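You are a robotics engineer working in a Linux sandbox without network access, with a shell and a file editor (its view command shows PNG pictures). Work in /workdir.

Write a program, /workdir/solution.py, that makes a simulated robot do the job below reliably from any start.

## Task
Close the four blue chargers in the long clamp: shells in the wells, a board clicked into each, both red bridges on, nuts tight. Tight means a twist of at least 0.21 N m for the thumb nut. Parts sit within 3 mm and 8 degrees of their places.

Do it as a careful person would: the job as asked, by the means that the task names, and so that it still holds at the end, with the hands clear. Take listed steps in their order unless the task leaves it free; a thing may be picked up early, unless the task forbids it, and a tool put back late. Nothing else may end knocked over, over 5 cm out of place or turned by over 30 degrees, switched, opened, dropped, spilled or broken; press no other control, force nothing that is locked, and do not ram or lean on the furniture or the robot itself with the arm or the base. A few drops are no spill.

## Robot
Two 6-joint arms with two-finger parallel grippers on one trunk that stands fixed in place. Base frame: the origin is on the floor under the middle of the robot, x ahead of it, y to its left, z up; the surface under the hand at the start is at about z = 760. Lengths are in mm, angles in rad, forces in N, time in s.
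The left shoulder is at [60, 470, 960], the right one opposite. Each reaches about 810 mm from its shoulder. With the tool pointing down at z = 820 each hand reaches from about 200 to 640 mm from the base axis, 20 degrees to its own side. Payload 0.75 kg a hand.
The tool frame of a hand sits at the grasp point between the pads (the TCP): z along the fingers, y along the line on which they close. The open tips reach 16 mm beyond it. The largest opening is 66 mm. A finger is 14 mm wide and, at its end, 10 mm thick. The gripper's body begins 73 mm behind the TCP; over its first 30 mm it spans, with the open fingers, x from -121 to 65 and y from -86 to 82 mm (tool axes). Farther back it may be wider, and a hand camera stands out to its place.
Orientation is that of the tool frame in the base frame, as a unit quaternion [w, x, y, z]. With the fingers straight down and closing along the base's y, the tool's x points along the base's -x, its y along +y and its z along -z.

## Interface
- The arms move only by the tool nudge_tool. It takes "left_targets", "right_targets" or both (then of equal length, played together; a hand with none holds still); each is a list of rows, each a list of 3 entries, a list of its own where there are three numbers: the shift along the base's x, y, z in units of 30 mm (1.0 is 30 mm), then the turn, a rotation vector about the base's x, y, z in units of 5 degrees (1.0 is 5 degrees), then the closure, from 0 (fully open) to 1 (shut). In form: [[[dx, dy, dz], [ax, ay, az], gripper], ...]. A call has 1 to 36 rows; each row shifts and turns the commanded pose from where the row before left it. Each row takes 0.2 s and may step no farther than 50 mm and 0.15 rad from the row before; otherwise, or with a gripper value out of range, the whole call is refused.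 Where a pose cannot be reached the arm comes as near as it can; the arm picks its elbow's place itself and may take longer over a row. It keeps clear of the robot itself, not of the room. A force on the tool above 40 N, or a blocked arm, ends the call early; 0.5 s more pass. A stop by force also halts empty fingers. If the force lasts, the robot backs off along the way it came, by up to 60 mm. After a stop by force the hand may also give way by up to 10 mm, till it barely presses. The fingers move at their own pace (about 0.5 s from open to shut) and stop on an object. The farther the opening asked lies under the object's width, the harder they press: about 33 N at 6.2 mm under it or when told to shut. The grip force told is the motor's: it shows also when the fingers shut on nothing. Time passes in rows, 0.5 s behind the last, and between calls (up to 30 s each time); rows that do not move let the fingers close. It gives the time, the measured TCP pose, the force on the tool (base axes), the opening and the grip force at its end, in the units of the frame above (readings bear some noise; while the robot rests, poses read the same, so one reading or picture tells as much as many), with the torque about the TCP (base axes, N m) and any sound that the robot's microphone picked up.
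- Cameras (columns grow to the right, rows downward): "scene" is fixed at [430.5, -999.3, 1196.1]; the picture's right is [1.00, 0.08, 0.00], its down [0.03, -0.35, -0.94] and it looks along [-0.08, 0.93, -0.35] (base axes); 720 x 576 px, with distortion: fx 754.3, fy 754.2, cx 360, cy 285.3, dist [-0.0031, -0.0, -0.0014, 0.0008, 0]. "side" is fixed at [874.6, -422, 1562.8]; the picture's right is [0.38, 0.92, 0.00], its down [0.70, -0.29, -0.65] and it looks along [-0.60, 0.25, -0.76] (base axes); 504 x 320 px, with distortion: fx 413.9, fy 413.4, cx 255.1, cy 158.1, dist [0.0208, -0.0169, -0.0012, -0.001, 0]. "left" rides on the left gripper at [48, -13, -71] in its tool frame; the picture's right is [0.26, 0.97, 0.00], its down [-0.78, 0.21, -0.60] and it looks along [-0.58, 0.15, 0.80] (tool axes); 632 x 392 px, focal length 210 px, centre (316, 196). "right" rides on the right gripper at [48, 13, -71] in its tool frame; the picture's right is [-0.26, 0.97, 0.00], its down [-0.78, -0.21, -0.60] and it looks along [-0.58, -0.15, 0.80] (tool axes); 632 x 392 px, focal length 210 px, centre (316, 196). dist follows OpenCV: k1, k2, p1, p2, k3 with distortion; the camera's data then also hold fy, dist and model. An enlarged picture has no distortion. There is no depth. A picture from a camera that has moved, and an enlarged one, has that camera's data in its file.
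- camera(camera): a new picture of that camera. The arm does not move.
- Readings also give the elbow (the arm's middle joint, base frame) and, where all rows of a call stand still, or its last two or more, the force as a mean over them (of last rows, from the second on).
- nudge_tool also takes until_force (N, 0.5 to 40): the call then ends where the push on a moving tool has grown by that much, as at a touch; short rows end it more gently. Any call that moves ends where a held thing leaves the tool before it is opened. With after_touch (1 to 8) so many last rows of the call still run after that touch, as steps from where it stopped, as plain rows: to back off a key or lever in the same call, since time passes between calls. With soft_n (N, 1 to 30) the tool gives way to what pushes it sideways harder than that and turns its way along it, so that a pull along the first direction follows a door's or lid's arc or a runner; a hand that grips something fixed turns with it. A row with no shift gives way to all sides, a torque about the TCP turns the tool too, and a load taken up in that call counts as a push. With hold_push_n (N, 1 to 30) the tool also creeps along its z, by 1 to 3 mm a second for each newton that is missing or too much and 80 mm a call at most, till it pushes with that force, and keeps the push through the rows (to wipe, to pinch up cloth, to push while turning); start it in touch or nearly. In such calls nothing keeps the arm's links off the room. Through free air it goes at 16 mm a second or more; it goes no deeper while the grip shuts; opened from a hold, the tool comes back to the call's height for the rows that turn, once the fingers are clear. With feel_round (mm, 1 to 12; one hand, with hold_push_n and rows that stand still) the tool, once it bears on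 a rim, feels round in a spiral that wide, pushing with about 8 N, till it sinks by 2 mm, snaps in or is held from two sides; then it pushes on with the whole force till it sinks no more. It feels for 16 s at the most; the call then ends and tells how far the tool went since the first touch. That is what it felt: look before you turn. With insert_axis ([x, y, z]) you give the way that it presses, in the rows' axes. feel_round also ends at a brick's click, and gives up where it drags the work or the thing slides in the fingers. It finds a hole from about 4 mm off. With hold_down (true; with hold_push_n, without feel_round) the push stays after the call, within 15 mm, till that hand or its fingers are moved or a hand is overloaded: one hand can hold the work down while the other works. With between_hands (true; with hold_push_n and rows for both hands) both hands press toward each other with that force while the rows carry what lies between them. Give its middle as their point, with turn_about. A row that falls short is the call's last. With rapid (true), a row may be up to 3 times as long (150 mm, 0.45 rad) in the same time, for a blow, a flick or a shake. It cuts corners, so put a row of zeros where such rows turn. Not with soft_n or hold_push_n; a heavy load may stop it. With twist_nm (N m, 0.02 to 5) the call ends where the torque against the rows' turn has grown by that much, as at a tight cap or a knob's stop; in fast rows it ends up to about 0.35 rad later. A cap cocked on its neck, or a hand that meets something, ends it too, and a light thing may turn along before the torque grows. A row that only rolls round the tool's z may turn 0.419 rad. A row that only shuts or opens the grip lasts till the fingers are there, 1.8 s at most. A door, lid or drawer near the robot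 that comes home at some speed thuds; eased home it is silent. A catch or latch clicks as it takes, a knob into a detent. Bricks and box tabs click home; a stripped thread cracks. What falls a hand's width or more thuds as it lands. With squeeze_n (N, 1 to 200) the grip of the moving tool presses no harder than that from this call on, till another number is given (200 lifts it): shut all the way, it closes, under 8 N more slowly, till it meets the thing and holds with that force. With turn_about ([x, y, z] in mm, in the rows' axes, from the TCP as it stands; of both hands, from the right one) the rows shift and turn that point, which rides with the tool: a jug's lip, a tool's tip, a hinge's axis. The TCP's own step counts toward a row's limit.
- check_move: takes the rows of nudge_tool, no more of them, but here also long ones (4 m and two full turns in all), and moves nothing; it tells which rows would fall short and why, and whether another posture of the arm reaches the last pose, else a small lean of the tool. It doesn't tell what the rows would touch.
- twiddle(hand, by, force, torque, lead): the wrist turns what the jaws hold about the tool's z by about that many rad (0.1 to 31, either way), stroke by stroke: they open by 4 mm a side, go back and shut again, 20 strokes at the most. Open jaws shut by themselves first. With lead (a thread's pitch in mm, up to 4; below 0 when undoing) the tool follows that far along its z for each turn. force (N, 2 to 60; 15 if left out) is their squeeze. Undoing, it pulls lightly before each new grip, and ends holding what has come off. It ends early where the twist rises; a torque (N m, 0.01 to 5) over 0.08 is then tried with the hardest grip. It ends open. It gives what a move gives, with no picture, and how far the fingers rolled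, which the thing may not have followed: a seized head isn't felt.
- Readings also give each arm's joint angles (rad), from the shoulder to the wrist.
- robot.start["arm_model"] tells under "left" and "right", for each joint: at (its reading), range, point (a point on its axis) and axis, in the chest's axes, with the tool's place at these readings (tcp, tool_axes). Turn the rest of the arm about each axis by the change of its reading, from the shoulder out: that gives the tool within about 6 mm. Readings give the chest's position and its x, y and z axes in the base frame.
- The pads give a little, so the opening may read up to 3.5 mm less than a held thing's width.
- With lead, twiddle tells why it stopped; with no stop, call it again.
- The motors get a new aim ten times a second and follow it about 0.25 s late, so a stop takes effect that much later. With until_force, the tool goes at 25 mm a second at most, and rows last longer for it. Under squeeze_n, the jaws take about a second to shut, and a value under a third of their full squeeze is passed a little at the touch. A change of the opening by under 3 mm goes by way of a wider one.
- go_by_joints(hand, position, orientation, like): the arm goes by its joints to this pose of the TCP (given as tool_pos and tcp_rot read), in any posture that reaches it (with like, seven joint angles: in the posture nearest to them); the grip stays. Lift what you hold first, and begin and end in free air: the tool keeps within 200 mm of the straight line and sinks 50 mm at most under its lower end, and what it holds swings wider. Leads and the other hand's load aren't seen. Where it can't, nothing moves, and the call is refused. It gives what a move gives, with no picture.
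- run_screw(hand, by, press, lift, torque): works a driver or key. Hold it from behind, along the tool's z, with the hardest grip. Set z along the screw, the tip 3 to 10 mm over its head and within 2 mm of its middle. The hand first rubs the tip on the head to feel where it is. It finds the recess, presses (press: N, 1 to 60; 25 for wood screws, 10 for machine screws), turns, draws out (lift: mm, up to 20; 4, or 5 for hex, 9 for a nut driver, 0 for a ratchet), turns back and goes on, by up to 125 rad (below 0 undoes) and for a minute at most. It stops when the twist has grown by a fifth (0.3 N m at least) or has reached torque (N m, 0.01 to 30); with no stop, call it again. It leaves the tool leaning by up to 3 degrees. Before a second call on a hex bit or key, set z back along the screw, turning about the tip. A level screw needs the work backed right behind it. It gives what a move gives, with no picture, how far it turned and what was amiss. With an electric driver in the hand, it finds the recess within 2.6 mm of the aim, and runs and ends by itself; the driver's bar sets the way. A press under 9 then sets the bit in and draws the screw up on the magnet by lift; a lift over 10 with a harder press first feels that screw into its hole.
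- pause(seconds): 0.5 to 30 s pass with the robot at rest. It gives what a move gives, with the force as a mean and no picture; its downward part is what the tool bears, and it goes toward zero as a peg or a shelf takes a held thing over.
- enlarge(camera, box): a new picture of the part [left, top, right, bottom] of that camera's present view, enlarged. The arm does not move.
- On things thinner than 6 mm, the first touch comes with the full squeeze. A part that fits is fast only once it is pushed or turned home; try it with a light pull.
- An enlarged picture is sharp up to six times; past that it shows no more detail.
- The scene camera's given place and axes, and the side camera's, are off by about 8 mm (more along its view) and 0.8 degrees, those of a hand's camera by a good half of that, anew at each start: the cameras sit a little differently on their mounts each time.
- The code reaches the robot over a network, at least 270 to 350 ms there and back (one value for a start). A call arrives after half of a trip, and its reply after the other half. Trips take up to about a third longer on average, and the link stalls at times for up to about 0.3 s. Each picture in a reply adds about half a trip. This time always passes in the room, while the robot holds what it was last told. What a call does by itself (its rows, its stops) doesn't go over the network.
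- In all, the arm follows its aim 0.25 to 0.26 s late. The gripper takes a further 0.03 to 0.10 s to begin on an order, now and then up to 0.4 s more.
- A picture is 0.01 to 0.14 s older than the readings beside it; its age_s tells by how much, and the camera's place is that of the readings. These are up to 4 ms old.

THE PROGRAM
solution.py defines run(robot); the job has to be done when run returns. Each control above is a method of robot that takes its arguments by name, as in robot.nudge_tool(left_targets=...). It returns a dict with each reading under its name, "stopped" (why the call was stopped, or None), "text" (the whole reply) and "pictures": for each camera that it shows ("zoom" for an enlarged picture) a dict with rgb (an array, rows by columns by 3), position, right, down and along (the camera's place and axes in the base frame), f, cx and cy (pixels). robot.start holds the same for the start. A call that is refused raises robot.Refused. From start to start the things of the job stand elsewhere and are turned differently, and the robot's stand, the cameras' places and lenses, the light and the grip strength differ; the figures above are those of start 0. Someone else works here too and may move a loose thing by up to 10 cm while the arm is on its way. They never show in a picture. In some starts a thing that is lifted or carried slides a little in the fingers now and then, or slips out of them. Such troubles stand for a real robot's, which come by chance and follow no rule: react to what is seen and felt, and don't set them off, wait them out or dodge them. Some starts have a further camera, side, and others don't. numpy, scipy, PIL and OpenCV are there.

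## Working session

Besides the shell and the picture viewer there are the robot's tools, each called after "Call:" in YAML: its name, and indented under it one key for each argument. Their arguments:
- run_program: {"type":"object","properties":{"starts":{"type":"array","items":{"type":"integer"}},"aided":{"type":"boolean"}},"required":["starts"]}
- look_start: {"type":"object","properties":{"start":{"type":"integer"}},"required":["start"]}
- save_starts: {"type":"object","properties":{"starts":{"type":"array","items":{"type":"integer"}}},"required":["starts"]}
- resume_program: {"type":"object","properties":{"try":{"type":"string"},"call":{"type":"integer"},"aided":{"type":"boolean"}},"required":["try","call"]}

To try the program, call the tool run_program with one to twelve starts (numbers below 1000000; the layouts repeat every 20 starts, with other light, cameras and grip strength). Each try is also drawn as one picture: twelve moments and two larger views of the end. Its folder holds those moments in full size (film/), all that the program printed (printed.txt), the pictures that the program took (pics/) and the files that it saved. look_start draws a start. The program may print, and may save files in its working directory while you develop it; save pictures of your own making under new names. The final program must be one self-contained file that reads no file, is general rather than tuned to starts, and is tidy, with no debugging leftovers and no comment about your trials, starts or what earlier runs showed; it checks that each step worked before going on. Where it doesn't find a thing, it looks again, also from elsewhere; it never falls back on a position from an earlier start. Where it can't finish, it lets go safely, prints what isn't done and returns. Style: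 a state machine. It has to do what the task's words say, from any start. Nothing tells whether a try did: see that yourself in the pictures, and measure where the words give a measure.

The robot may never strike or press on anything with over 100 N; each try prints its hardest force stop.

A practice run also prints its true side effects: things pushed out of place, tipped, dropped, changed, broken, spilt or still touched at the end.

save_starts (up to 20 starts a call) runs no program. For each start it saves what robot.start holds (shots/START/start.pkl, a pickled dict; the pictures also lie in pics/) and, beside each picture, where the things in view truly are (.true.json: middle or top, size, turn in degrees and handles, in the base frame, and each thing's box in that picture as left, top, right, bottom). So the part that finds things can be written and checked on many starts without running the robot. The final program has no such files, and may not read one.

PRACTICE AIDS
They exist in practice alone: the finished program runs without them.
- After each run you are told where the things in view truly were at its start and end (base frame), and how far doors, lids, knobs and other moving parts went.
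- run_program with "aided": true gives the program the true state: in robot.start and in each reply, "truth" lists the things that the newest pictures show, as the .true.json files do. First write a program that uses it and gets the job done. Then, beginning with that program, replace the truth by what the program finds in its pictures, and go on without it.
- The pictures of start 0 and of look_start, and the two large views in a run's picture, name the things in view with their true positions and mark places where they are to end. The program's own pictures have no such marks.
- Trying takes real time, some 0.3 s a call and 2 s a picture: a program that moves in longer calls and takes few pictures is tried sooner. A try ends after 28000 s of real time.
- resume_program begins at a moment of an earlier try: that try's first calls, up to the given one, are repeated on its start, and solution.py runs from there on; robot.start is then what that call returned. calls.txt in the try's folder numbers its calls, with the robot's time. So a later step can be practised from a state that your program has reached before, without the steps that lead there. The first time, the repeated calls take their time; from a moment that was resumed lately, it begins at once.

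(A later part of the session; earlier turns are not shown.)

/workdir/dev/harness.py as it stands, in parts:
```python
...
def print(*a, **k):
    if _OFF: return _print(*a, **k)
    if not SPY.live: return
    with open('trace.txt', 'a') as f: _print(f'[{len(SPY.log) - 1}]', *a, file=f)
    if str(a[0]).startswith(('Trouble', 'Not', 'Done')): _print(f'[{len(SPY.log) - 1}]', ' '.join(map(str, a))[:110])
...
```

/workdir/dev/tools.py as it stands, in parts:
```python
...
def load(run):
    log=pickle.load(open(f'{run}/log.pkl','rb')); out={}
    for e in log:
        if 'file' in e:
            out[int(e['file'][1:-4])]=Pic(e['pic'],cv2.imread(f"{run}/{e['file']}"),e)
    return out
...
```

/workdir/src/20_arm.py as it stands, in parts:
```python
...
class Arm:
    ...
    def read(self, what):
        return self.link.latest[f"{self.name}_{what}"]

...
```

Call:
run_program:
  starts: [162,166,167,169,172,174,178,179,168,165,161,163]
  aided: true

```text
start 162: the program ran to its end; ended at 846 s after 548 calls; force stops 0; side effects: none; picture: runs/031_start162/film.png
truly, at the start (base frame, mm): blue shell middle [487.0, 192.0, 793.0], turned -96.0 degrees; blue shell middle [480.0, 133.0, 793.0], turned -96.0 degrees; blue shell middle [474.0, 73.0, 793.0], turned -96.0 degrees; blue shell middle [468.0, 13.0, 793.0], turned -96.0 degrees; red bridge middle [324.0, 134.0, 767.0], turned -116.0 degrees; red bridge middle [337.0, -71.0, 767.0], turned 100.0 degrees; tested board middle [433.0, 198.0, 791.0], turned -96.0 degrees; tested board middle [427.0, 138.0, 791.0], turned -96.0 degrees; tested board middle [420.0, 79.0, 791.0], turned -96.0 degrees; tested board middle [414.0, 19.0, 791.0], turned -96.0 degrees; thumb nut middle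 [377.0, -202.0, 768.0], turned -53.0 degrees; thumb nut middle [511.0, -71.0, 768.0], turned 13.0 degrees; grey kit tray middle [450.0, 106.0, 774.0], turned -96.0 degrees; usb test plug middle [553.0, 75.0, 764.0], turned -90.0 degrees; tester power button middle [594.0, 125.0, 787.0], slid to -0.0 (shut 0.0, open 3.0); test button middle [594.0, 172.0, 787.0], slid to -0.0 (shut 0.0, open 3.0)
truly, at the end (base frame, mm): blue shell middle [487.0, 192.0, 793.0], turned -96.0 degrees; blue shell middle [460.0, -258.0, 792.0], turned -90.0 degrees; blue shell middle [460.0, -200.0, 792.0], turned -90.0 degrees; blue shell middle [461.0, -129.0, 792.0], turned -90.0 degrees; red bridge middle [324.0, 134.0, 767.0], turned -116.0 degrees; red bridge middle [337.0, -71.0, 767.0], turned 100.0 degrees; tested board middle [432.0, 197.0, 791.0], turned -95.0 degrees; tested board middle [426.0, 137.0, 791.0], turned -96.0 degrees; tested board middle [420.0, 77.0, 791.0], turned -96.0 degrees; tested board middle [414.0, 18.0, 791.0], turned -96.0 degrees; thumb nut middle [377.0, -202.0, 768.0], turned -53.0 degrees; thumb nut middle [511.0, -71.0, 768.0], turned 13.0 degrees; grey kit tray middle [450.0, 104.0, 774.0], turned -96.0 degrees; test button middle [594.0, 172.0, 787.0], slid to -0.0 (shut 0.0, open 3.0)
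truly, parts that move: tester power button slides from 0 (shut) to 3 (open) mm: -0 at the start, -0 to -0 on the way, -0 at the end; test button slides from 0 (shut) to 3 (open) mm: -0 at the start, -0 to -0 on the way, -0 at the end
[22] Trouble: the fingers sank too far down the shell.
[95] Trouble: the shell stopped 17 mm over its seat.
[109] Trouble: the shell stopped 16 mm over its seat.
[130] Trouble: the shell stopped 16 mm over its seat.
[142] Trouble: the shell stopped 16 mm over its seat.
[150] Trouble: the shell stopped 17 mm over its seat.
[184] Trouble: the fingers sank too far down the shell.
[253] Trouble: the shell stopped 17 mm over its seat.
[265] Trouble: the shell stopped 17 mm over its seat.
[279] Trouble: the shell stopped 17 mm over its seat.
[292] Trouble: the shell stopped 17 mm over its seat.
[305] Trouble: the shell stopped 17 mm over its seat.
[384] Trouble: the shell stopped 16 mm over its seat.
[397] Trouble: the shell stopped 16 mm over its seat.
[409] Trouble: the shell stopped 16 mm over its seat.
[422] Trouble: the shell stopped 17 mm over its seat.
[433] Trouble: the shell stopped 16 mm over its seat.
[443] Trouble: the shell stopped 17 mm over its seat.
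[453] Trouble: the shell stopped 16 mm over its seat.
[464] Trouble: the shell stopped 17 mm over its seat.
[481] Trouble: the shell stopped 16 mm over its seat.
[492] Trouble: the shell stopped 16 mm over its seat.
[507] Trouble: the shell stopped 16 mm over its seat.
[516] Trouble: the shell stopped 18 mm over its seat.
[528] Trouble: the shell stopped 18 mm over its seat.
[548] Not done: 1 x shell.
[548] Not done: 4 x board.
[548] Not done: 2 x bridge.
[548] Not done: 2 x nut.
real time 966 calls 548 pics 50

start 166: the program ran to its end; ended at 1238 s after 776 calls; force stops 0; side effects: none; picture: runs/031_start166/film.png
truly, at the start (base frame, mm): blue shell middle [532.0, 70.0, 793.0], turned -95.0 degrees; blue shell middle [527.0, 11.0, 793.0], turned -95.0 degrees; blue shell middle [522.0, -49.0, 793.0], turned -95.0 degrees; blue shell middle [517.0, -109.0, 793.0], turned -95.0 degrees; red bridge middle [391.0, 133.0, 767.0], turned 86.0 degrees; red bridge middle [372.0, -27.0, 767.0], turned -87.0 degrees; tested board middle [478.0, 75.0, 791.0], turned -95.0 degrees; tested board middle [473.0, 15.0, 791.0], turned -95.0 degrees; tested board middle [468.0, -45.0, 791.0], turned -95.0 degrees; tested board middle [463.0, -104.0, 791.0], turned -95.0 degrees; thumb nut middle [432.0, -288.0, 768.0], turned -21.0 degrees; thumb nut middle [371.0, -297.0, 768.0], turned -163.0 degrees; grey kit tray middle [497.0, -17.0, 774.0], turned -95.0 degrees; test button middle [644.0, 72.0, 787.0], slid to -0.0 (shut 0.0, open 3.0); tester power button middle [644.0, 25.0, 787.0], slid to -0.0 (shut 0.0, open 3.0); usb test plug middle [603.0, -25.0, 764.0], turned -90.0 degrees
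truly, at the end (base frame, mm): blue shell middle [511.0, -432.0, 792.0], turned -90.0 degrees; blue shell middle [511.0, -357.0, 792.0], turned -90.0 degrees; blue shell middle [511.0, -303.0, 792.0], turned -90.0 degrees; blue shell middle [511.0, -228.0, 792.0], turned -91.0 degrees; red bridge middle [391.0, 133.0, 767.0], turned 86.0 degrees; red bridge middle [371.0, -26.0, 767.0], turned -87.0 degrees; tested board middle [511.0, -432.0, 804.0], turned -91.0 degrees; tested board middle [511.0, -357.0, 804.0], turned -90.0 degrees; tested board middle [511.0, -303.0, 804.0], turned -90.0 degrees; tested board middle [511.0, -228.0, 804.0], turned -90.0 degrees; thumb nut middle [432.0, -288.0, 768.0], turned -21.0 degrees; thumb nut middle [371.0, -297.0, 768.0], turned -163.0 degrees; screw tub middle [590.0, 450.0, 888.0], turned -90.0 degrees
truly, parts that move: test button slides from 0 (shut) to 3 (open) mm: -0 at the start, -0 to -0 on the way, -0 at the end; tester power button slides from 0 (shut) to 3 (open) mm: -0 at the start, -0 to -0 on the way, -0 at the end
[216] Trouble: the shell stopped 15 mm over its seat.
[306] Trouble: the fingers sank too far down the board.
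[443] Trouble: the board stopped 15 mm over its seat.
[554] Trouble: the bridge stopped 23 mm over its seat.
[568] Trouble: the bridge stopped 23 mm over its seat.
[586] Trouble: the bridge stopped 23 mm over its seat.
[603] Trouble: the bridge stopped 23 mm over its seat.
[619] Trouble: the bridge stopped 23 mm over its seat.
[639] Trouble: the bridge stopped 23 mm over its seat.
[654] Trouble: the bridge stopped 23 mm over its seat.
[673] Trouble: the bridge stopped 23 mm over its seat.
[689] Trouble: the bridge stopped 23 mm over its seat.
[705] Trouble: the bridge stopped 23 mm over its seat.
[721] Trouble: the bridge stopped 23 mm over its seat.
[735] Trouble: the bridge stopped 23 mm over its seat.
[750] Trouble: the bridge stopped 23 mm over its seat.
[776] Not done: 2 x bridge.
[776] Not done: 2 x nut.
real time 1216 calls 776 pics 95

start 167: the program ran to its end; ended at 2255 s after 1239 calls; force stops 0; side effects: none; picture: runs/031_start167/film.png
truly, at the start (base frame, mm): blue shell middle [472.0, 230.0, 793.0], turned -90.0 degrees; blue shell middle [472.0, 170.0, 793.0], turned -90.0 degrees; blue shell middle [472.0, 110.0, 793.0], turned -90.0 degrees; blue shell middle [472.0, 50.0, 793.0], turned -90.0 degrees; red bridge middle [355.0, 53.0, 767.0], turned -97.0 degrees; red bridge middle [351.0, -133.0, 767.0], turned -83.0 degrees; tested board middle [418.0, 230.0, 791.0], turned -90.0 degrees; tested board middle [418.0, 170.0, 791.0], turned -90.0 degrees; tested board middle [418.0, 110.0, 791.0], turned -90.0 degrees; tested board middle [418.0, 50.0, 791.0], turned -90.0 degrees; thumb nut middle [534.0, -51.0, 768.0], turned 81.0 degrees; thumb nut middle [390.0, -236.0, 768.0], turned -94.0 degrees; grey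 kit tray middle [445.0, 140.0, 774.0], turned -90.0 degrees
truly, at the end (base frame, mm): blue shell middle [461.0, -78.0, 792.0], turned -90.0 degrees; blue shell middle [460.0, -279.0, 792.0], turned -91.0 degrees; blue shell middle [460.0, -211.0, 792.0], turned -90.0 degrees; blue shell middle [460.0, -151.0, 792.0], turned -91.0 degrees; red bridge middle [461.0, -245.0, 831.0], turned -90.0 degrees; red bridge middle [460.0, -115.0, 831.0], turned -91.0 degrees; tested board middle [460.0, -279.0, 804.0], turned -92.0 degrees; tested board middle [461.0, -211.0, 804.0], turned -88.0 degrees; tested board middle [460.0, -151.0, 804.0], turned -89.0 degrees; tested board middle [461.0, -78.0, 804.0], turned -92.0 degrees; thumb nut middle [460.0, -245.0, 847.0], turned 20.0 degrees; thumb nut middle [460.0, -115.0, 847.0], turned 38.0 degrees; fitted charger board middle [641.0, -66.0, 770.0], turned -50.0 degrees; charger middle [650.0, -58.0, 770.0], turned -50.0 degrees; fitted charger board middle [617.0, 36.0, 770.0], turned -105.0 degrees; charger middle [628.0, 33.0, 770.0], turned -105.0 degrees
truly, parts that move: test button slides from 0 (shut) to 3 (open) mm: -0 at the start, -0 to -0 on the way, -0 at the end; tester power button slides from 0 (shut) to 3 (open) mm: -0 at the start, -0 to -0 on the way, -0 at the end
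[85] Trouble: the shell stopped 8 mm over its seat.
[189] Trouble: the shell stopped 10 mm over its seat.
[273] Trouble: the shell stopped 18 mm over its seat.
[293] Trouble: the shell stopped 11 mm over its seat.
[701] Trouble: the bridge is not where it was.
[784] Trouble: the nut is not where it was.
[912] Trouble: a board popped under the load, so the nut was slackened.
[987] Trouble: a board popped under the load, so the nut was slackened.
[1056] Trouble: the fingers met something over the nut.
[1205] Done: the four chargers are closed in the clamp and both nuts are tight.
real time 2116 calls 1239 pics 100

start 169: the program ran to its end; ended at 407 s after 260 calls; force stops 0; side effects: none; picture: runs/031_start169/film.png
truly, at the start (base frame, mm): blue shell middle [477.0, 245.0, 793.0], turned -90.0 degrees; blue shell middle [477.0, 185.0, 793.0], turned -90.0 degrees; blue shell middle [477.0, 125.0, 793.0], turned -90.0 degrees; blue shell middle [478.0, 65.0, 793.0], turned -90.0 degrees; red bridge middle [445.0, 350.0, 767.0], turned -29.0 degrees; red bridge middle [337.0, 266.0, 767.0], turned -124.0 degrees; tested board middle [423.0, 245.0, 791.0], turned -89.0 degrees; tested board middle [423.0, 185.0, 791.0], turned -89.0 degrees; tested board middle [424.0, 125.0, 791.0], turned -89.0 degrees; tested board middle [424.0, 65.0, 791.0], turned -89.0 degrees; thumb nut middle [297.0, -64.0, 768.0], turned -81.0 degrees; thumb nut middle [377.0, -208.0, 768.0], turned -40.0 degrees; grey kit tray middle [450.0, 155.0, 774.0], turned -90.0 degrees; usb test plug middle [553.0, 125.0, 764.0], turned -90.0 degrees; tester power button middle [594.0, 175.0, 787.0], slid to -0.0 (shut 0.0, open 3.0); test button middle [594.0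, 222.0, 787.0], slid to -0.0 (shut 0.0, open 3.0)
truly, at the end (base frame, mm): blue shell middle [477.0, 245.0, 793.0], turned -90.0 degrees; blue shell middle [477.0, 185.0, 793.0], turned -90.0 degrees; blue shell middle [477.0, 125.0, 793.0], turned -90.0 degrees; blue shell middle [478.0, 62.0, 802.0], turned -88.0 degrees; red bridge middle [445.0, 350.0, 767.0], turned -29.0 degrees; red bridge middle [337.0, 266.0, 767.0], turned -124.0 degrees; tested board middle [423.0, 245.0, 791.0], turned -90.0 degrees; tested board middle [423.0, 185.0, 791.0], turned -90.0 degrees; tested board middle [423.0, 125.0, 791.0], turned -90.0 degrees; tested board middle [423.0, 65.0, 791.0], turned -89.0 degrees; thumb nut middle [297.0, -64.0, 768.0], turned -81.0 degrees; thumb nut middle [377.0, -208.0, 768.0], turned -40.0 degrees; grey kit tray middle [450.0, 155.0, 774.0], turned -90.0 degrees; test button middle [594.0, 222.0, 787.0], slid to -0.0 (shut 0.0, open 3.0); screw tub middle [540.0, 600.0, 888.0], turned -90.0 degrees; tester power button middle [594.0, 175.0, 787.0], slid to -0.0 (shut 0.0, open 3.0)
truly, parts that move: tester power button slides from 0 (shut) to 3 (open) mm: -0 at the start, -0 to -0 on the way, -0 at the end; test button slides from 0 (shut) to 3 (open) mm: -0 at the start, -0 to -0 on the way, -0 at the end
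[40] Trouble: the shell stopped 18 mm over its seat.
[52] Trouble: the shell stopped 18 mm over its seat.
[70] Trouble: the shell stopped 18 mm over its seat.
[84] Trouble: the shell stopped 19 mm over its seat.
[103] Trouble: the shell stopped 19 mm over its seat.
[116] Trouble: the shell stopped 18 mm over its seat.
[127] Trouble: the shell stopped 19 mm over its seat.
[139] Trouble: the shell stopped 19 mm over its seat.
[158] Trouble: the shell stopped 18 mm over its seat.
[171] Trouble: the shell stopped 18 mm over its seat.
[182] Trouble: the shell stopped 18 mm over its seat.
[198] Trouble: the shell stopped 18 mm over its seat.
[216] Trouble: the shell stopped 18 mm over its seat.
[260] Not done: 4 x shell.
[260] Not done: 4 x board.
[260] Not done: 2 x bridge.
[260] Not done: 2 x nut.
real time 469 calls 260 pics 26

start 172: the program ran to its end; ended at 2530 s after 1462 calls; force stops 0; side effects: none; picture: runs/031_start172/film.png
truly, at the start (base frame, mm): blue shell middle [472.0, 80.0, 793.0], turned -90.0 degrees; blue shell middle [472.0, 20.0, 793.0], turned -90.0 degrees; blue shell middle [472.0, -40.0, 793.0], turned -90.0 degrees; blue shell middle [472.0, -100.0, 793.0], turned -90.0 degrees; red bridge middle [331.0, -9.0, 767.0], turned 129.0 degrees; red bridge middle [340.0, -194.0, 767.0], turned 157.0 degrees; tested board middle [418.0, 80.0, 791.0], turned -90.0 degrees; tested board middle [418.0, 20.0, 791.0], turned -90.0 degrees; tested board middle [418.0, -40.0, 791.0], turned -90.0 degrees; tested board middle [418.0, -100.0, 791.0], turned -90.0 degrees; thumb nut middle [302.0, -388.0, 768.0], turned 41.0 degrees; thumb nut middle [364.0, -403.0, 768.0], turned -41.0 degrees; grey kit tray middle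 [445.0, -10.0, 774.0], turned -90.0 degrees; test button middle [594.0, 72.0, 787.0], slid to -0.0 (shut 0.0, open 3.0); tester power button middle [594.0, 25.0, 787.0], slid to -0.0 (shut 0.0, open 3.0); usb test plug middle [553.0, -25.0, 764.0], turned -90.0 degrees
truly, at the end (base frame, mm): blue shell middle [460.0, -432.0, 792.0], turned -89.0 degrees; blue shell middle [460.0, -359.0, 792.0], turned -90.0 degrees; blue shell middle [460.0, -302.0, 792.0], turned -90.0 degrees; blue shell middle [460.0, -230.0, 792.0], turned -92.0 degrees; red bridge middle [460.0, -265.0, 831.0], turned 89.0 degrees; red bridge middle [460.0, -396.0, 831.0], turned 90.0 degrees; tested board middle [460.0, -432.0, 804.0], turned -86.0 degrees; tested board middle [460.0, -359.0, 804.0], turned -90.0 degrees; tested board middle [460.0, -302.0, 804.0], turned -90.0 degrees; tested board middle [460.0, -230.0, 804.0], turned -91.0 degrees; thumb nut middle [460.0, -265.0, 847.0], turned -102.0 degrees; thumb nut middle [460.0, -395.0, 847.0], turned 152.0 degrees; fitted charger board middle [641.0, -216.0, 770.0], turned -50.0 degrees; charger middle [650.0, -208.0, 770.0], turned -50.0 degrees; fitted charger board middle [617.0, -114.0, 770.0], turned -105.0 degrees; charger middle [628.0, -117.0, 770.0], turned -105.0 degrees
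truly, parts that move: test button slides from 0 (shut) to 3 (open) mm: -0 at the start, -0 to -0 on the way, -0 at the end; tester power button slides from 0 (shut) to 3 (open) mm: -0 at the start, -0 to -0 on the way, -0 at the end
[161] Trouble: the shell stopped 10 mm over its seat.
[178] Trouble: the shell stopped 8 mm over its seat.
[696] Trouble: the nut is not yet tight.
[758] Trouble: a board popped under the load, so the nut was slackened.
[942] Trouble: a board popped under the load, so the nut was slackened.
[1017] Trouble: a board popped under the load, so the nut was slackened.
[1093] Trouble: a board popped under the load, so the nut was slackened.
[1160] Trouble: a board popped under the load, so the nut was slackened.
[1230] Trouble: a board popped under the load, so the nut was slackened.
[1305] Trouble: a board popped under the load, so the nut was slackened.
[1383] Trouble: a board popped under the load, so the nut was slackened.
[1438] Done: the four chargers are closed in the clamp and both nuts are tight.
real time 2260 calls 1462 pics 97

start 174: the program ran to its end; ended at 2215 s after 1179 calls; force stops 0; side effects: none; picture: runs/031_start174/film.png
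truly, at the start (base frame, mm): blue shell middle [440.0, 134.0, 793.0], turned -90.0 degrees; blue shell middle [441.0, 74.0, 793.0], turned -90.0 degrees; blue shell middle [441.0, 14.0, 793.0], turned -90.0 degrees; blue shell middle [441.0, -46.0, 793.0], turned -90.0 degrees; red bridge middle [349.0, 261.0, 767.0], turned 179.0 degrees; red bridge middle [297.0, -271.0, 767.0], turned 179.0 degrees; tested board middle [386.0, 133.0, 791.0], turned -89.0 degrees; tested board middle [387.0, 73.0, 791.0], turned -89.0 degrees; tested board middle [387.0, 13.0, 791.0], turned -89.0 degrees; tested board middle [387.0, -47.0, 791.0], turned -89.0 degrees; thumb nut middle [405.0, -115.0, 771.0], turned -126.0 degrees; thumb nut middle [311.0, -329.0, 768.0], turned -151.0 degrees; grey kit tray middle [414.0, 43.0, 774.0], turned -90.0 degrees; test button middle [544.0, 122.0, 787.0], slid to -0.0 (shut 0.0, open 3.0); tester power button middle [544.0, 75.0, 787.0], slid to -0.0 (shut 0.0, open 3.0); usb test plug middle [503.0, 25.0, 764.0], turned -90.0 degrees
truly, at the end (base frame, mm): blue shell middle [410.0, -382.0, 792.0], turned -91.0 degrees; blue shell middle [411.0, -310.0, 792.0], turned -90.0 degrees; blue shell middle [410.0, -252.0, 792.0], turned -91.0 degrees; blue shell middle [410.0, -178.0, 792.0], turned -92.0 degrees; red bridge middle [410.0, -346.0, 831.0], turned 90.0 degrees; red bridge middle [410.0, -215.0, 831.0], turned 88.0 degrees; tested board middle [410.0, -382.0, 804.0], turned -90.0 degrees; tested board middle [411.0, -310.0, 804.0], turned -91.0 degrees; tested board middle [410.0, -252.0, 804.0], turned -90.0 degrees; tested board middle [410.0, -178.0, 804.0], turned -94.0 degrees; thumb nut middle [410.0, -345.0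, 847.0], turned 87.0 degrees; thumb nut middle [410.0, -215.0, 847.0], turned 24.0 degrees; fitted charger board middle [591.0, -166.0, 770.0], turned -50.0 degrees; charger middle [600.0, -158.0, 770.0], turned -50.0 degrees; fitted charger board middle [567.0, -64.0, 770.0], turned -105.0 degrees; charger middle [578.0, -67.0, 770.0], turned -105.0 degrees
truly, parts that move: test button slides from 0 (shut) to 3 (open) mm: -0 at the start, -0 to -0 on the way, -0 at the end; tester power button slides from 0 (shut) to 3 (open) mm: -0 at the start, -0 to -0 on the way, -0 at the end
[24] Trouble: the fingers sank too far down the shell.
[455] Trouble: the board stopped 15 mm over its seat.
[776] Trouble: a board popped under the load, so the nut was slackened.
[860] Trouble: a board popped under the load, so the nut was slackened.
[939] Trouble: a board popped under the load, so the nut was slackened.
[1006] Trouble: the nut lies askew in the fingers.
[1137] Done: the four chargers are closed in the clamp and both nuts are tight.
real time 2010 calls 1179 pics 89

start 178: the program ran to its end; ended at 518 s after 332 calls; force stops 0; side effects: none; picture: runs/031_start178/film.png
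truly, at the start (base frame, mm): blue shell middle [417.0, 151.0, 793.0], turned -87.0 degrees; blue shell middle [420.0, 91.0, 793.0], turned -87.0 degrees; blue shell middle [423.0, 31.0, 793.0], turned -87.0 degrees; blue shell middle [426.0, -29.0, 793.0], turned -87.0 degrees; red bridge middle [271.0, 100.0, 767.0], turned 116.0 degrees; red bridge middle [258.0, -128.0, 767.0], turned -111.0 degrees; tested board middle [363.0, 148.0, 791.0], turned -87.0 degrees; tested board middle [366.0, 88.0, 791.0], turned -87.0 degrees; tested board middle [369.0, 28.0, 791.0], turned -87.0 degrees; tested board middle [372.0, -32.0, 791.0], turned -87.0 degrees; thumb nut middle [320.0, -158.0, 768.0], turned 16.0 degrees; thumb nut middle [260.0, -329.0, 768.0], turned -71.0 degrees; grey kit tray middle [394.0, 59.0, 774.0], turned -87.0 degrees; test button middle [544.0, 122.0, 787.0], slid to -0.0 (shut 0.0, open 3.0); usb test plug middle [503.0, 25.0, 764.0], turned -90.0 degrees; fitted charger board middle [567.0, -64.0, 770.0], turned -105.0 degrees
truly, at the end (base frame, mm): blue shell middle [416.0, 151.0, 793.0], turned -88.0 degrees; blue shell middle [419.0, 93.0, 802.0], turned -87.0 degrees; blue shell middle [411.0, -251.0, 792.0], turned -90.0 degrees; blue shell middle [411.0, -178.0, 792.0], turned -91.0 degrees; red bridge middle [271.0, 100.0, 767.0], turned 116.0 degrees; red bridge middle [258.0, -128.0, 767.0], turned -111.0 degrees; tested board middle [361.0, 147.0, 791.0], turned -85.0 degrees; tested board middle [365.0, 88.0, 791.0], turned -86.0 degrees; tested board middle [368.0, 28.0, 791.0], turned -87.0 degrees; tested board middle [372.0, -32.0, 791.0], turned -87.0 degrees; thumb nut middle [320.0, -158.0, 768.0], turned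 16.0 degrees; thumb nut middle [260.0, -329.0, 768.0], turned -71.0 degrees; screw tub middle [490.0, 500.0, 888.0], turned -90.0 degrees; grey kit tray middle [393.0, 59.0, 774.0], turned -87.0 degrees; test button middle [544.0, 122.0, 787.0], slid to -0.0 (shut 0.0, open 3.0); sponge middle [630.0, 500.0, 866.0]
truly, parts that move: test button slides from 0 (shut) to 3 (open) mm: -0 at the start, -0 to -0 on the way, -0 at the end; tester power button slides from 0 (shut) to 3 (open) mm: -0 at the start, -0 to -0 on the way, -0 at the end
[104] Trouble: the fingers sank too far down the shell.
[136] Trouble: the shell stopped 16 mm over its seat.
[145] Trouble: the shell stopped 18 mm over its seat.
[155] Trouble: the shell stopped 18 mm over its seat.
[165] Trouble: the shell stopped 17 mm over its seat.
[176] Trouble: the shell stopped 17 mm over its seat.
[194] Trouble: the shell stopped 17 mm over its seat.
[204] Trouble: the shell stopped 18 mm over its seat.
[221] Trouble: the shell stopped 17 mm over its seat.
[237] Trouble: the shell stopped 16 mm over its seat.
[249] Trouble: the shell stopped 17 mm over its seat.
[261] Trouble: the shell stopped 18 mm over its seat.
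[273] Trouble: the shell stopped 17 mm over its seat.
[332] Not done: 2 x shell.
[332] Not done: 4 x board.
[332] Not done: 2 x bridge.
[332] Not done: 2 x nut.
real time 606 calls 332 pics 32

start 179: the program ran to its end; ended at 2054 s after 1141 calls; force stops 0; side effects: none; picture: runs/031_start179/film.png
truly, at the start (base frame, mm): blue shell middle [430.0, 214.0, 793.0], turned -89.0 degrees; blue shell middle [431.0, 154.0, 793.0], turned -89.0 degrees; blue shell middle [432.0, 94.0, 793.0], turned -89.0 degrees; blue shell middle [433.0, 34.0, 793.0], turned -89.0 degrees; red bridge middle [374.0, 341.0, 767.0], turned -157.0 degrees; red bridge middle [293.0, 6.0, 767.0], turned -119.0 degrees; tested board middle [376.0, 213.0, 791.0], turned -89.0 degrees; tested board middle [377.0, 153.0, 791.0], turned -89.0 degrees; tested board middle [378.0, 93.0, 791.0], turned -89.0 degrees; tested board middle [379.0, 33.0, 791.0], turned -89.0 degrees; thumb nut middle [327.0, -219.0, 768.0], turned -19.0 degrees; thumb nut middle [355.0, -354.0, 768.0], turned -51.0 degrees; grey kit tray middle [405.0, 123.0, 774.0], turned -89.0 degrees; test button middle [544.0, 222.0, 787.0], slid to -0.0 (shut 0.0, open 3.0); tester power button middle [544.0, 175.0, 787.0], slid to -0.0 (shut 0.0, open 3.0); usb test plug middle [503.0, 125.0, 764.0], turned -90.0 degrees
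truly, at the end (base frame, mm): blue shell middle [411.0, -78.0, 792.0], turned -91.0 degrees; blue shell middle [411.0, -283.0, 792.0], turned -90.0 degrees; blue shell middle [411.0, -208.0, 792.0], turned -90.0 degrees; blue shell middle [411.0, -151.0, 792.0], turned -90.0 degrees; red bridge middle [411.0, -245.0, 831.0], turned -90.0 degrees; red bridge middle [411.0, -115.0, 831.0], turned 90.0 degrees; tested board middle [411.0, -283.0, 804.0], turned -89.0 degrees; tested board middle [411.0, -208.0, 804.0], turned -93.0 degrees; tested board middle [411.0, -151.0, 804.0], turned -92.0 degrees; tested board middle [411.0, -78.0, 804.0], turned -87.0 degrees; thumb nut middle [410.0, -245.0, 847.0], turned -165.0 degrees; thumb nut middle [410.0, -115.0, 847.0], turned 157.0 degrees; fitted charger board middle [591.0, -66.0, 770.0], turned -50.0 degrees; charger middle [600.0, -58.0, 770.0], turned -50.0 degrees; fitted charger board middle [567.0, 36.0, 770.0], turned -105.0 degrees; charger middle [578.0, 33.0, 770.0], turned -105.0 degrees
truly, parts that move: test button slides from 0 (shut) to 3 (open) mm: -0 at the start, -0 to -0 on the way, -0 at the end; tester power button slides from 0 (shut) to 3 (open) mm: -0 at the start, -0 to -0 on the way, -0 at the end
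[375] Trouble: the board stopped 36 mm over its seat.
[960] Trouble: a board popped under the load, so the nut was slackened.
[1036] Trouble: a board popped under the load, so the nut was slackened.
[1105] Done: the four chargers are closed in the clamp and both nuts are tight.
real time 2029 calls 1141 pics 87

start 168: the program ran to its end; ended at 1703 s after 920 calls; force stops 0; side effects: none; picture: runs/031_start168/film.png
truly, at the start (base frame, mm): blue shell middle [365.0, 71.0, 793.0], turned -102.0 degrees; blue shell middle [352.0, 13.0, 793.0], turned -102.0 degrees; blue shell middle [340.0, -46.0, 793.0], turned -102.0 degrees; blue shell middle [328.0, -105.0, 793.0], turned -102.0 degrees; red bridge middle [365.0, 189.0, 767.0], turned -24.0 degrees; red bridge middle [501.0, -126.0, 767.0], turned 83.0 degrees; tested board middle [312.0, 82.0, 791.0], turned -102.0 degrees; tested board middle [300.0, 24.0, 791.0], turned -102.0 degrees; tested board middle [287.0, -35.0, 791.0], turned -102.0 degrees; tested board middle [275.0, -94.0, 791.0], turned -102.0 degrees; thumb nut middle [293.0, -226.0, 768.0], turned 105.0 degrees; thumb nut middle [322.0, -391.0, 768.0], turned 15.0 degrees; grey kit tray middle [320.0, -11.0, 774.0], turned -102.0 degrees; tester power button middle [544.0, 75.0, 787.0], slid to -0.0 (shut 0.0, open 3.0); test button middle [544.0, 122.0, 787.0], slid to -0.0 (shut 0.0, open 3.0); usb test plug middle [503.0, 25.0, 764.0], turned -90.0 degrees
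truly, at the end (base frame, mm): blue shell middle [411.0, -382.0, 792.0], turned -90.0 degrees; blue shell middle [411.0, -309.0, 792.0], turned -90.0 degrees; blue shell middle [410.0, -250.0, 792.0], turned -89.0 degrees; blue shell middle [410.0, -179.0, 792.0], turned -90.0 degrees; red bridge middle [410.0, -345.0, 831.0], turned -91.0 degrees; red bridge middle [410.0, -216.0, 831.0], turned 90.0 degrees; tested board middle [411.0, -382.0, 804.0], turned -89.0 degrees; tested board middle [411.0, -309.0, 804.0], turned -90.0 degrees; tested board middle [409.0, -250.0, 804.0], turned -91.0 degrees; tested board middle [410.0, -179.0, 804.0], turned -90.0 degrees; thumb nut middle [410.0, -215.0, 847.0], turned -48.0 degrees; thumb nut middle [410.0, -345.0, 847.0], turned -140.0 degrees; fitted charger board middle [591.0, -166.0, 770.0], turned -50.0 degrees; charger middle [600.0, -158.0, 770.0], turned -50.0 degrees; fitted charger board middle [567.0, -64.0, 770.0], turned -105.0 degrees; grey kit tray middle [320.0, -10.0, 774.0], turned -102.0 degrees
truly, parts that move: tester power button slides from 0 (shut) to 3 (open) mm: -0 at the start, -0 to -0 on the way, -0 at the end; test button slides from 0 (shut) to 3 (open) mm: -0 at the start, -0 to -0 on the way, -0 at the end
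[253] Trouble: the board stopped 33 mm over its seat.
[758] Trouble: a board popped under the load, so the nut was slackened.
[837] Trouble: a board popped under the load, so the nut was slackened.
[891] Done: the four chargers are closed in the clamp and both nuts are tight.
real time 1648 calls 920 pics 72

start 165: the program ran to its end; ended at 2186 s after 1227 calls; force stops 1, the hardest at 40 N; side effects: none; picture: runs/031_start165/film.png
truly, at the start (base frame, mm): blue shell middle [434.0, 226.0, 793.0], turned -87.0 degrees; blue shell middle [436.0, 166.0, 793.0], turned -87.0 degrees; blue shell middle [439.0, 106.0, 793.0], turned -87.0 degrees; blue shell middle [442.0, 46.0, 793.0], turned -87.0 degrees; red bridge middle [287.0, 109.0, 767.0], turned -130.0 degrees; red bridge middle [284.0, -188.0, 767.0], turned -166.0 degrees; tested board middle [380.0, 223.0, 791.0], turned -87.0 degrees; tested board middle [383.0, 163.0, 791.0], turned -87.0 degrees; tested board middle [385.0, 103.0, 791.0], turned -87.0 degrees; tested board middle [388.0, 43.0, 791.0], turned -87.0 degrees; thumb nut middle [316.0, -101.0, 768.0], turned -7.0 degrees; thumb nut middle [257.0, -260.0, 768.0], turned -99.0 degrees; grey kit tray middle [411.0, 134.0, 774.0], turned -87.0 degrees; fitted charger board middle [567.0, -14.0, 770.0], turned -105.0 degrees; fitted charger board middle [591.0, -116.0, 770.0], turned -50.0 degrees; charger middle [578.0, -17.0, 770.0], turned -105.0 degrees
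truly, at the end (base frame, mm): blue shell middle [410.0, -330.0, 792.0], turned -90.0 degrees; blue shell middle [411.0, -260.0, 792.0], turned -90.0 degrees; blue shell middle [411.0, -202.0, 792.0], turned -90.0 degrees; blue shell middle [411.0, -128.0, 792.0], turned -90.0 degrees; red bridge middle [411.0, -295.0, 831.0], turned -90.0 degrees; red bridge middle [411.0, -164.0, 831.0], turned -90.0 degrees; tested board middle [410.0, -330.0, 804.0], turned -91.0 degrees; tested board middle [411.0, -260.0, 804.0], turned -89.0 degrees; tested board middle [411.0, -202.0, 804.0], turned -89.0 degrees; tested board middle [411.0, -128.0, 804.0], turned -90.0 degrees; thumb nut middle [410.0, -165.0, 847.0], turned 168.0 degrees; thumb nut middle [410.0, -295.0, 847.0], turned 114.0 degrees; fitted charger board middle [591.0, -116.0, 770.0], turned -50.0 degrees; charger middle [600.0, -108.0, 770.0], turned -50.0 degrees; fitted charger board middle [567.0, -14.0, 770.0], turned -105.0 degrees; charger middle [578.0, -17.0, 770.0], turned -105.0 degrees
truly, parts that move: test button slides from 0 (shut) to 3 (open) mm: -0 at the start, -0 to -0 on the way, -0 at the end; tester power button slides from 0 (shut) to 3 (open) mm: -0 at the start, -0 to -0 on the way, -0 at the end
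[158] Trouble: the shell stopped 8 mm over its seat.
[207] Trouble: the shell stopped 16 mm over its seat.
[222] Trouble: the shell stopped 16 mm over its seat.
[233] Trouble: the shell stopped 16 mm over its seat.
[244] Trouble: the shell stopped 17 mm over its seat.
[262] Trouble: the shell stopped 15 mm over its seat.
[274] Trouble: the shell stopped 16 mm over its seat.
[286] Trouble: the shell stopped 17 mm over its seat.
[310] Trouble: the right arm was stopped: stopped in row 1 (right hand): the force on the tool passed its limit at 4
[550] Trouble: the board stopped 34 mm over its seat.
[720] Trouble: the board stopped 15 mm over its seat.
[990] Trouble: a board popped under the load, so the nut was slackened.
[1192] Done: the four chargers are closed in the clamp and both nuts are tight.
real time 2046 calls 1227 pics 95

start 161: the program ran to its end; ended at 2098 s after 1202 calls; force stops 0; side effects: none; picture: runs/031_start161/film.png
truly, at the start (base frame, mm): blue shell middle [383.0, 200.0, 793.0], turned -98.0 degrees; blue shell middle [375.0, 141.0, 793.0], turned -98.0 degrees; blue shell middle [366.0, 81.0, 793.0], turned -98.0 degrees; blue shell middle [357.0, 22.0, 793.0], turned -98.0 degrees; red bridge middle [243.0, 211.0, 767.0], turned 94.0 degrees; red bridge middle [325.0, -285.0, 767.0], turned -99.0 degrees; tested board middle [330.0, 208.0, 791.0], turned -98.0 degrees; tested board middle [321.0, 149.0, 791.0], turned -98.0 degrees; tested board middle [313.0, 89.0, 791.0], turned -98.0 degrees; tested board middle [304.0, 30.0, 791.0], turned -98.0 degrees; thumb nut middle [235.0, -54.0, 768.0], turned -98.0 degrees; thumb nut middle [260.0, -115.0, 768.0], turned 85.0 degrees; grey kit tray middle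 [344.0, 115.0, 774.0], turned -98.0 degrees; fitted charger board middle [567.0, -14.0, 770.0], turned -105.0 degrees; usb test plug middle [503.0, 75.0, 764.0], turned -90.0 degrees; charger middle [578.0, -17.0, 770.0], turned -105.0 degrees
truly, at the end (base frame, mm): blue shell middle [410.0, -332.0, 792.0], turned -91.0 degrees; blue shell middle [410.0, -259.0, 792.0], turned -90.0 degrees; blue shell middle [411.0, -202.0, 792.0], turned -90.0 degrees; blue shell middle [411.0, -129.0, 792.0], turned -91.0 degrees; red bridge middle [410.0, -295.0, 831.0], turned 90.0 degrees; red bridge middle [411.0, -165.0, 831.0], turned -90.0 degrees; tested board middle [410.0, -332.0, 804.0], turned -89.0 degrees; tested board middle [410.0, -259.0, 804.0], turned -91.0 degrees; tested board middle [411.0, -202.0, 804.0], turned -91.0 degrees; tested board middle [411.0, -129.0, 804.0], turned -91.0 degrees; thumb nut middle [410.0, -295.0, 847.0], turned 123.0 degrees; thumb nut middle [410.0, -165.0, 847.0], turned -95.0 degrees; fitted charger board middle [591.0, -116.0, 770.0], turned -50.0 degrees; charger middle [600.0, -108.0, 770.0], turned -50.0 degrees; fitted charger board middle [567.0, -14.0, 770.0], turned -105.0 degrees; charger middle [578.0, -17.0, 770.0], turned -105.0 degrees
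truly, parts that move: test button slides from 0 (shut) to 3 (open) mm: -0 at the start, -0 to -0 on the way, -0 at the end; tester power button slides from 0 (shut) to 3 (open) mm: -0 at the start, -0 to -0 on the way, -0 at the end
[336] Trouble: the board stopped 35 mm over its seat.
[401] Trouble: the board stopped 15 mm over its seat.
[417] Trouble: the board stopped 15 mm over its seat.
[434] Trouble: the board stopped 15 mm over its seat.
[448] Trouble: the board stopped 18 mm over its seat.
[459] Trouble: the board stopped 18 mm over its seat.
[476] Trouble: the board stopped 15 mm over its seat.
[498] Trouble: the board stopped 15 mm over its seat.
[513] Trouble: the board stopped 18 mm over its seat.
[572] Trouble: the board stopped 33 mm over its seat.
[587] Trouble: the board stopped 35 mm over its seat.
[655] Trouble: the board stopped 15 mm over its seat.
[671] Trouble: the board stopped 15 mm over its seat.
[981] Trouble: a board popped under the load, so the nut was slackened.
[1156] Done: the four chargers are closed in the clamp and both nuts are tight.
real time 2101 calls 1202 pics 95

start 163: the program ran to its end; ended at 1972 s after 1085 calls; force stops 0; side effects: none; picture: runs/031_start163/film.png
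truly, at the start (base frame, mm): blue shell middle [404.0, 7.0, 793.0], turned -103.0 degrees; blue shell middle [391.0, -51.0, 793.0], turned -103.0 degrees; blue shell middle [378.0, -110.0, 793.0], turned -103.0 degrees; blue shell middle [365.0, -168.0, 793.0], turned -103.0 degrees; red bridge middle [354.0, 136.0, 767.0], turned -32.0 degrees; red bridge middle [351.0, -371.0, 767.0], turned 82.0 degrees; tested board middle [352.0, 19.0, 791.0], turned -102.0 degrees; tested board middle [339.0, -39.0, 791.0], turned -102.0 degrees; tested board middle [326.0, -98.0, 791.0], turned -102.0 degrees; tested board middle [312.0, -157.0, 791.0], turned -102.0 degrees; thumb nut middle [480.0, -133.0, 768.0], turned 25.0 degrees; thumb nut middle [467.0, -233.0, 768.0], turned 178.0 degrees; grey kit tray middle [358.0, -75.0, 774.0], turned -103.0 degrees; usb test plug middle [503.0, -75.0, 764.0], turned -90.0 degrees; tester power button middle [544.0, -25.0, 787.0], slid to -0.0 (shut 0.0, open 3.0); test button middle [544.0, 22.0, 787.0], slid to -0.0 (shut 0.0, open 3.0)
truly, at the end (base frame, mm): blue shell middle [410.0, -481.0, 792.0], turned -90.0 degrees; blue shell middle [411.0, -410.0, 792.0], turned -90.0 degrees; blue shell middle [411.0, -351.0, 792.0], turned -91.0 degrees; blue shell middle [411.0, -278.0, 792.0], turned -90.0 degrees; red bridge middle [410.0, -445.0, 831.0], turned -91.0 degrees; red bridge middle [411.0, -314.0, 831.0], turned -90.0 degrees; tested board middle [410.0, -481.0, 804.0], turned -88.0 degrees; tested board middle [411.0, -410.0, 804.0], turned -89.0 degrees; tested board middle [411.0, -351.0, 804.0], turned -91.0 degrees; tested board middle [411.0, -278.0, 804.0], turned -90.0 degrees; thumb nut middle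 [410.0, -315.0, 847.0], turned -180.0 degrees; thumb nut middle [410.0, -445.0, 847.0], turned 52.0 degrees; fitted charger board middle [591.0, -266.0, 770.0], turned -50.0 degrees; charger middle [600.0, -258.0, 770.0], turned -50.0 degrees; fitted charger board middle [566.0, -164.0, 770.0], turned -105.0 degrees; charger middle [578.0, -167.0, 770.0], turned -105.0 degrees
truly, parts that move: tester power button slides from 0 (shut) to 3 (open) mm: -0 at the start, -0 to -0 on the way, -0 at the end; test button slides from 0 (shut) to 3 (open) mm: -0 at the start, -0 to -0 on the way, -0 at the end
[95] Trouble: the fingers sank too far down the shell.
[317] Trouble: the board stopped 32 mm over its seat.
[758] Trouble: the nut is not yet tight.
[849] Trouble: a board popped under the load, so the nut was slackened.
[920] Trouble: a board popped under the load, so the nut was slackened.
[989] Trouble: a board popped under the load, so the nut was slackened.
[1041] Done: the four chargers are closed in the clamp and both nuts are tight.
real time 1937 calls 1085 pics 78
```

```bash
cd /workdir; cat > dev/s14.py <<'E'
"""true pose of the held part at each 'stopped' trouble, relative to the seat"""
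import pickle,sys,re,numpy as np
for n in sys.argv[1:]:
    log=pickle.load(open(f'runs/{n}/log.pkl','rb')); L=open(f'runs/{n}/trace.txt').read().split('\n'); print(n); k=0
    for j,l in enumerate(L):
        if '==' in l: head=l; k=0
        if ' load ' in l: load=l
        if 'stopped' in l and 'Trouble' in l and 'lower' in L[j-1]:
            k+=1
            if k>int(__import__('os').environ.get('K',4)): continue
            if k==1: print('  ',head)
            i=int(re.match(r'\[(\d+)\]',L[j-1]).group(1)); r=log[i][2]; h='left' if 'left_targets' in log[i][1] else 'right'; p=np.array(r[h+'_tool_pos']); kind=head.split()[3]
            T=[t for t in r['truth'] if kind in t['name'] and np.hypot(*(t['centre'][:2]-p[:2]))<35]
            print('     ',i,[(t['centre'],t['yaw'],t['tilt']) for t in T],L[j-1].split('[')[-1],load.split('load')[1][:70],'F',r[h+'_contact_force'],l.split('stopped')[1][:6])
E
python3 dev/s14.py 031_start162 031_start169 031_start178 031_start166 031_start165| cut -c1-230
```

```text
031_start162
   [66] == 1 shell left cost 36 tilt 16 along -0 from (473 70 822) to tray (27 -90 33)
      93 [([466.0, 10.0, 809.0], -97.0, 3)] 0.8 -0.6 z26.6 F9]  p14 True s0.86/46 slid (0.0 -0.5 1.7 -2.7 0.0 -0.2) w19.5  F [0.9, 2.1, 8.6]  17 mm
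      106 [([466.0, 10.0, 809.0], -97.0, 4)] 0.0 -0.8 z26.4 F8]  p15 True s0.84/46 slid (-0.1 0.2 0.2 -0.8 -0.0 -0.1) w19.5  F [0.3, 1.5, 8.4]  16 mm
      126 [([465.0, 11.0, 809.0], -97.0, 4)] 0.6 -0.4 z26.3 F18]  p16 True s0.82/46 slid (-0.0 -0.2 -0.1 0.0 0.0 -0.1) w19.5  F [4.8, -0.2, 18.3]  16 mm
      140 [([467.0, 10.0, 809.0], -96.0, 4)] 0.2 -1.1 z26.3 F10]  p17 True s0.83/46 slid (0.0 -0.1 0.0 -0.0 0.0 -0.1) w19.5  F [2.9, -1.7, 9.8]  16 mm
   [226] == 2 shell left cost 35 tilt 12 along -0 from (478 130 822) to tray (27 -90 33)
      252 [([466.0, 10.0, 809.0], -97.0, 3)] 0.9 -1.4 z26.6 F9]  p26 True s0.86/46 slid (0.1 0.2 1.3 -2.7 0.0 -0.0) w19.3  F [10.6, -9.4, 9.0]  17 mm
      263 [([466.0, 10.0, 809.0], -97.0, 3)] 0.7 -0.8 z26.7 F13]  p27 True s0.87/46 slid (0.1 -0.2 0.3 -0.0 0.0 -0.0) w19.3  F [5.1, -2.2, 12.6]  17 mm
      276 [([465.0, 10.0, 809.0], -96.0, 3)] 0.9 -1.2 z26.7 F15]  p28 True s0.88/46 slid (-0.1 -0.1 0.0 -0.1 -0.0 0.0) w19.3  F [2.0, 0.0, 14.6]  17 mm
      291 [([466.0, 10.0, 809.0], -97.0, 3)] 0.6 -0.9 z26.7 F15]  p29 True s0.89/46 slid (-0.2 0.4 -0.1 -0.1 -0.0 0.0) w19.3  F [-1.1, 1.9, 15.4]  17 mm
   [359] == 3 shell left cost 37 tilt 16 along -0 from (486 190 822) to tray (27 -90 33)
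      382 [([468.0, 10.0, 809.0], -96.0, 5)] 0.5 0.8 z25.8 F10]  p37 True s0.81/46 slid (-0.1 0.4 -5.6 -2.8 0.0 0.2) w19.2  F [7.8, -6.2, 10.0]  16 mm
      394 [([467.0, 9.0, 809.0], -97.0, 5)] 0.4 -0.6 z26.2 F8]  p38 True s0.79/46 slid (0.1 0.3 0.1 0.0 0.0 0.1) w19.2  F [-1.2, 2.9, 7.6]  16 mm
      408 [([467.0, 9.0, 809.0], -96.0, 5)] 1.1 -0.4 z26.2 F12]  p39 True s0.80/46 slid (0.0 -0.2 0.2 -0.2 -0.0 0.1) w19.2  F [4.4, -1.5, 12.5]  16 mm
      421 [([468.0, 9.0, 810.0], -97.0, 5)] 0.6 -0.3 z27.1 F8]  p40 True s0.84/46 slid (-0.1 0.1 -0.5 -0.3 -0.0 0.1) w19.2  F [-1.7, 2.2, 7.7]  17 mm
031_start169
   [10] == 0 shell right cost 39 tilt 36 along -1 from (467 68 822) to clamp (0 29 26)
      37 [([460.0, -148.0, 808.0], -90.0, 3)] 0.5 1.1 z28.4 F8]  p10 True s0.62/46 slid (-0.1 -1.4 -3.3 2.0 -0.0 0.2) w20.1  F [-5.2, -2.8, 7.9]  18 mm
      49 [([461.0, -146.0, 808.0], -90.0, 5)] 1.0 0.7 z28.4 F10]  p11 True s0.78/46 slid (0.4 0.3 0.9 -3.3 0.0 -0.2) w20.1  F [1.1, -1.7, 9.5]  18 mm
      68 [([461.0, -146.0, 808.0], -90.0, 5)] 0.4 1.0 z28.0 F8]  p12 True s0.80/46 slid (-0.1 0.1 -0.6 0.3 -0.0 0.1) w20.1  F [-2.8, -0.1, 7.7]  18 mm
      81 [([459.0, -148.0, 808.0], -91.0, 3)] 0.8 0.6 z28.9 F9]  p13 True s0.68/46 slid (0.2 -0.1 0.4 2.5 0.0 0.3) w20.1  F [-5.1, -4.4, 9.1]  19 mm
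031_start178
   [107] == 2 shell left cost 32 tilt 16 along -0 from (424 92 822) to tray (27 -90 33)
      133 [([425.0, -33.0, 809.0], -87.0, 3)] 0.1 -0.9 z26.5 F10]  p17 True s0.81/46 slid (-0.5 -0.1 1.7 -4.1 -0.1 -0.1) w19.5  F [3.0, -1.5, 9.7]  16 mm
      144 [([424.0, -31.0, 810.0], -87.0, 3)] -1.0 -0.0 z27.9 F10]  p18 True s0.77/46 slid (0.1 0.3 0.2 0.7 0.0 -0.1) w19.5  F [-1.4, 1.0, 9.8]  18 mm
      153 [([424.0, -32.0, 810.0], -86.0, 4)] 0.4 -0.9 z27.7 F14]  p19 True s0.77/46 slid (-0.1 -0.1 0.1 -0.7 -0.0 -0.1) w19.5  F [4.0, -3.6, 13.6]  18 mm
      163 [([427.0, -32.0, 809.0], -86.0, 4)] 1.3 -0.3 z27.4 F10]  p20 True s0.82/46 slid (-0.0 0.2 0.4 -0.2 -0.0 -0.0) w19.5  F [7.9, -7.0, 9.7]  17 mm
031_start166
   [181] == 3 shell right cost 36 tilt 36 along -1 from (530 2 822) to clamp (0 -101 26)
      214 [([512.0, -431.0, 808.0], -90.0, 2)] 1.8 0.2 z25.3 F10]  p31 True s1.00/46 slid (-0.8 0.4 1.3 1.2 -0.1 0.1) w19.6  F [-7.3, 0.0, 10.3]  15 mm
   [414] == 7 board left cost 37 tilt 20 along -2 from (484 68 811) to tray (-27 30 22)
      440 [([473.0, 17.0, 806.0], -95.0, 2)] 0.2 -1.3 z24.5 F11]  p45 True s0.86/64 slid (-0.2 -0.1 0.3 1.0 -0.0 -0.0) w15.6  F [0.9, 0.1, 11.0]  15 mm
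   [519] == 8 bridge right cost 0 tilt 0 along 0 from (381 -11 774) to clamp (0 65 43)
      552 [([509.0, -287.0, 854.0], -90.0, 1)] -0.4 -0.4 z32.6 F8]  p56 False s0.57/86 slid (0.0 0.0 -0.0 -0.0 0.0 -0.0) w20.8  F [-6.0, -2.6, 8.5]  23 mm
      566 [([510.0, -286.0, 854.0], -90.0, 0)] -0.0 0.9 z32.6 F9]  p59 False s0.56/86 slid (0.0 0.0 -0.0 -0.0 0.0 -0.0) w20.8  F [3.8, 2.4, 9.4]  23 mm
      584 [([512.0, -286.0, 854.0], -90.0, 0)] 1.2 0.9 z32.6 F10]  p62 False s0.57/86 slid (0.0 0.0 -0.0 -0.0 0.0 -0.0) w20.8  F [1.2, 1.3, 10.5]  23 mm
      600 [([509.0, -286.0, 854.0], -90.0, 0)] 0.8 0.7 z32.9 F10]  p65 False s0.57/86 slid (0.0 0.0 -0.0 -0.0 0.0 -0.0) w20.8  F [-2.3, -0.7, 9.6]  23 mm
031_start165
   [122] == 2 shell left cost 39 tilt 0 along 0 from (436 161 822) to tray (27 -90 33)
      156 [([443.0, 45.0, 801.0], -88.0, 0)] 1.2 -0.5 z18.1 F12]  p19 True s0.81/55 slid (0.4 0.3 0.3 0.1 0.0 0.1) w19.3  F [3.8, -5.5, 12.5]  8 mm 
   [179] == 2 shell right cost 24 tilt 20 along -0 from (441 42 821) to clamp (0 -29 26)
      205 [([409.0, -256.0, 808.0], -90.0, 4)] -0.4 0.7 z26.1 F11]  p23 True s0.84/46 slid (-0.3 -0.6 2.2 -3.6 -0.0 -0.0) w19.9  F [-2.8, -2.7, 10.6]  16 mm
      220 [([409.0, -254.0, 808.0], -90.0, 7)] 0.1 2.1 z25.7 F7]  p24 True s0.87/46 slid (0.5 -0.2 0.2 -2.0 0.1 -0.1) w19.9  F [1.5, 0.6, 7.3]  16 mm
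      231 [([410.0, -257.0, 808.0], -90.0, 4)] -0.2 0.7 z26.3 F12]  p25 True s0.82/46 slid (-0.5 0.2 0.4 2.1 -0.0 0.0) w19.8  F [-0.9, -1.3, 12.0]  16 mm
      242 [([408.0, -257.0, 809.0], -90.0, 5)] -0.9 0.2 z26.6 F8]  p26 True s0.82/46 slid (0.0 -0.1 -0.6 -0.3 0.0 0.0) w19.8  F [-2.5, -1.6, 7.7]  17 mm
   [520] == 5 board right cost 11 tilt 8 along -1 from (385 39 811) to clamp (0 29 29)
      547 [([413.0, -200.0, 837.0], -90.0, 1)] 2.3 2.1 z43.9 F9]  p47 True s0.86/78 slid (-0.4 0.7 1.2 0.7 0.1 0.2) w15.7  F [1.8, 1.1, 9.1]  34 mm
   [683] == 7 board left cost 23 tilt 0 along 0 from (379 217 811) to tray (-27 -90 22)
      717 [([390.0, 42.0, 806.0], -87.0, 1)] 1.3 -1.6 z25.1 F8]  p57 True s0.81/79 slid (-0.1 0.8 0.4 -0.0 -0.2 -0.3) w16.2  F [-1.7, 2.5, 7.7]  15 mm
```

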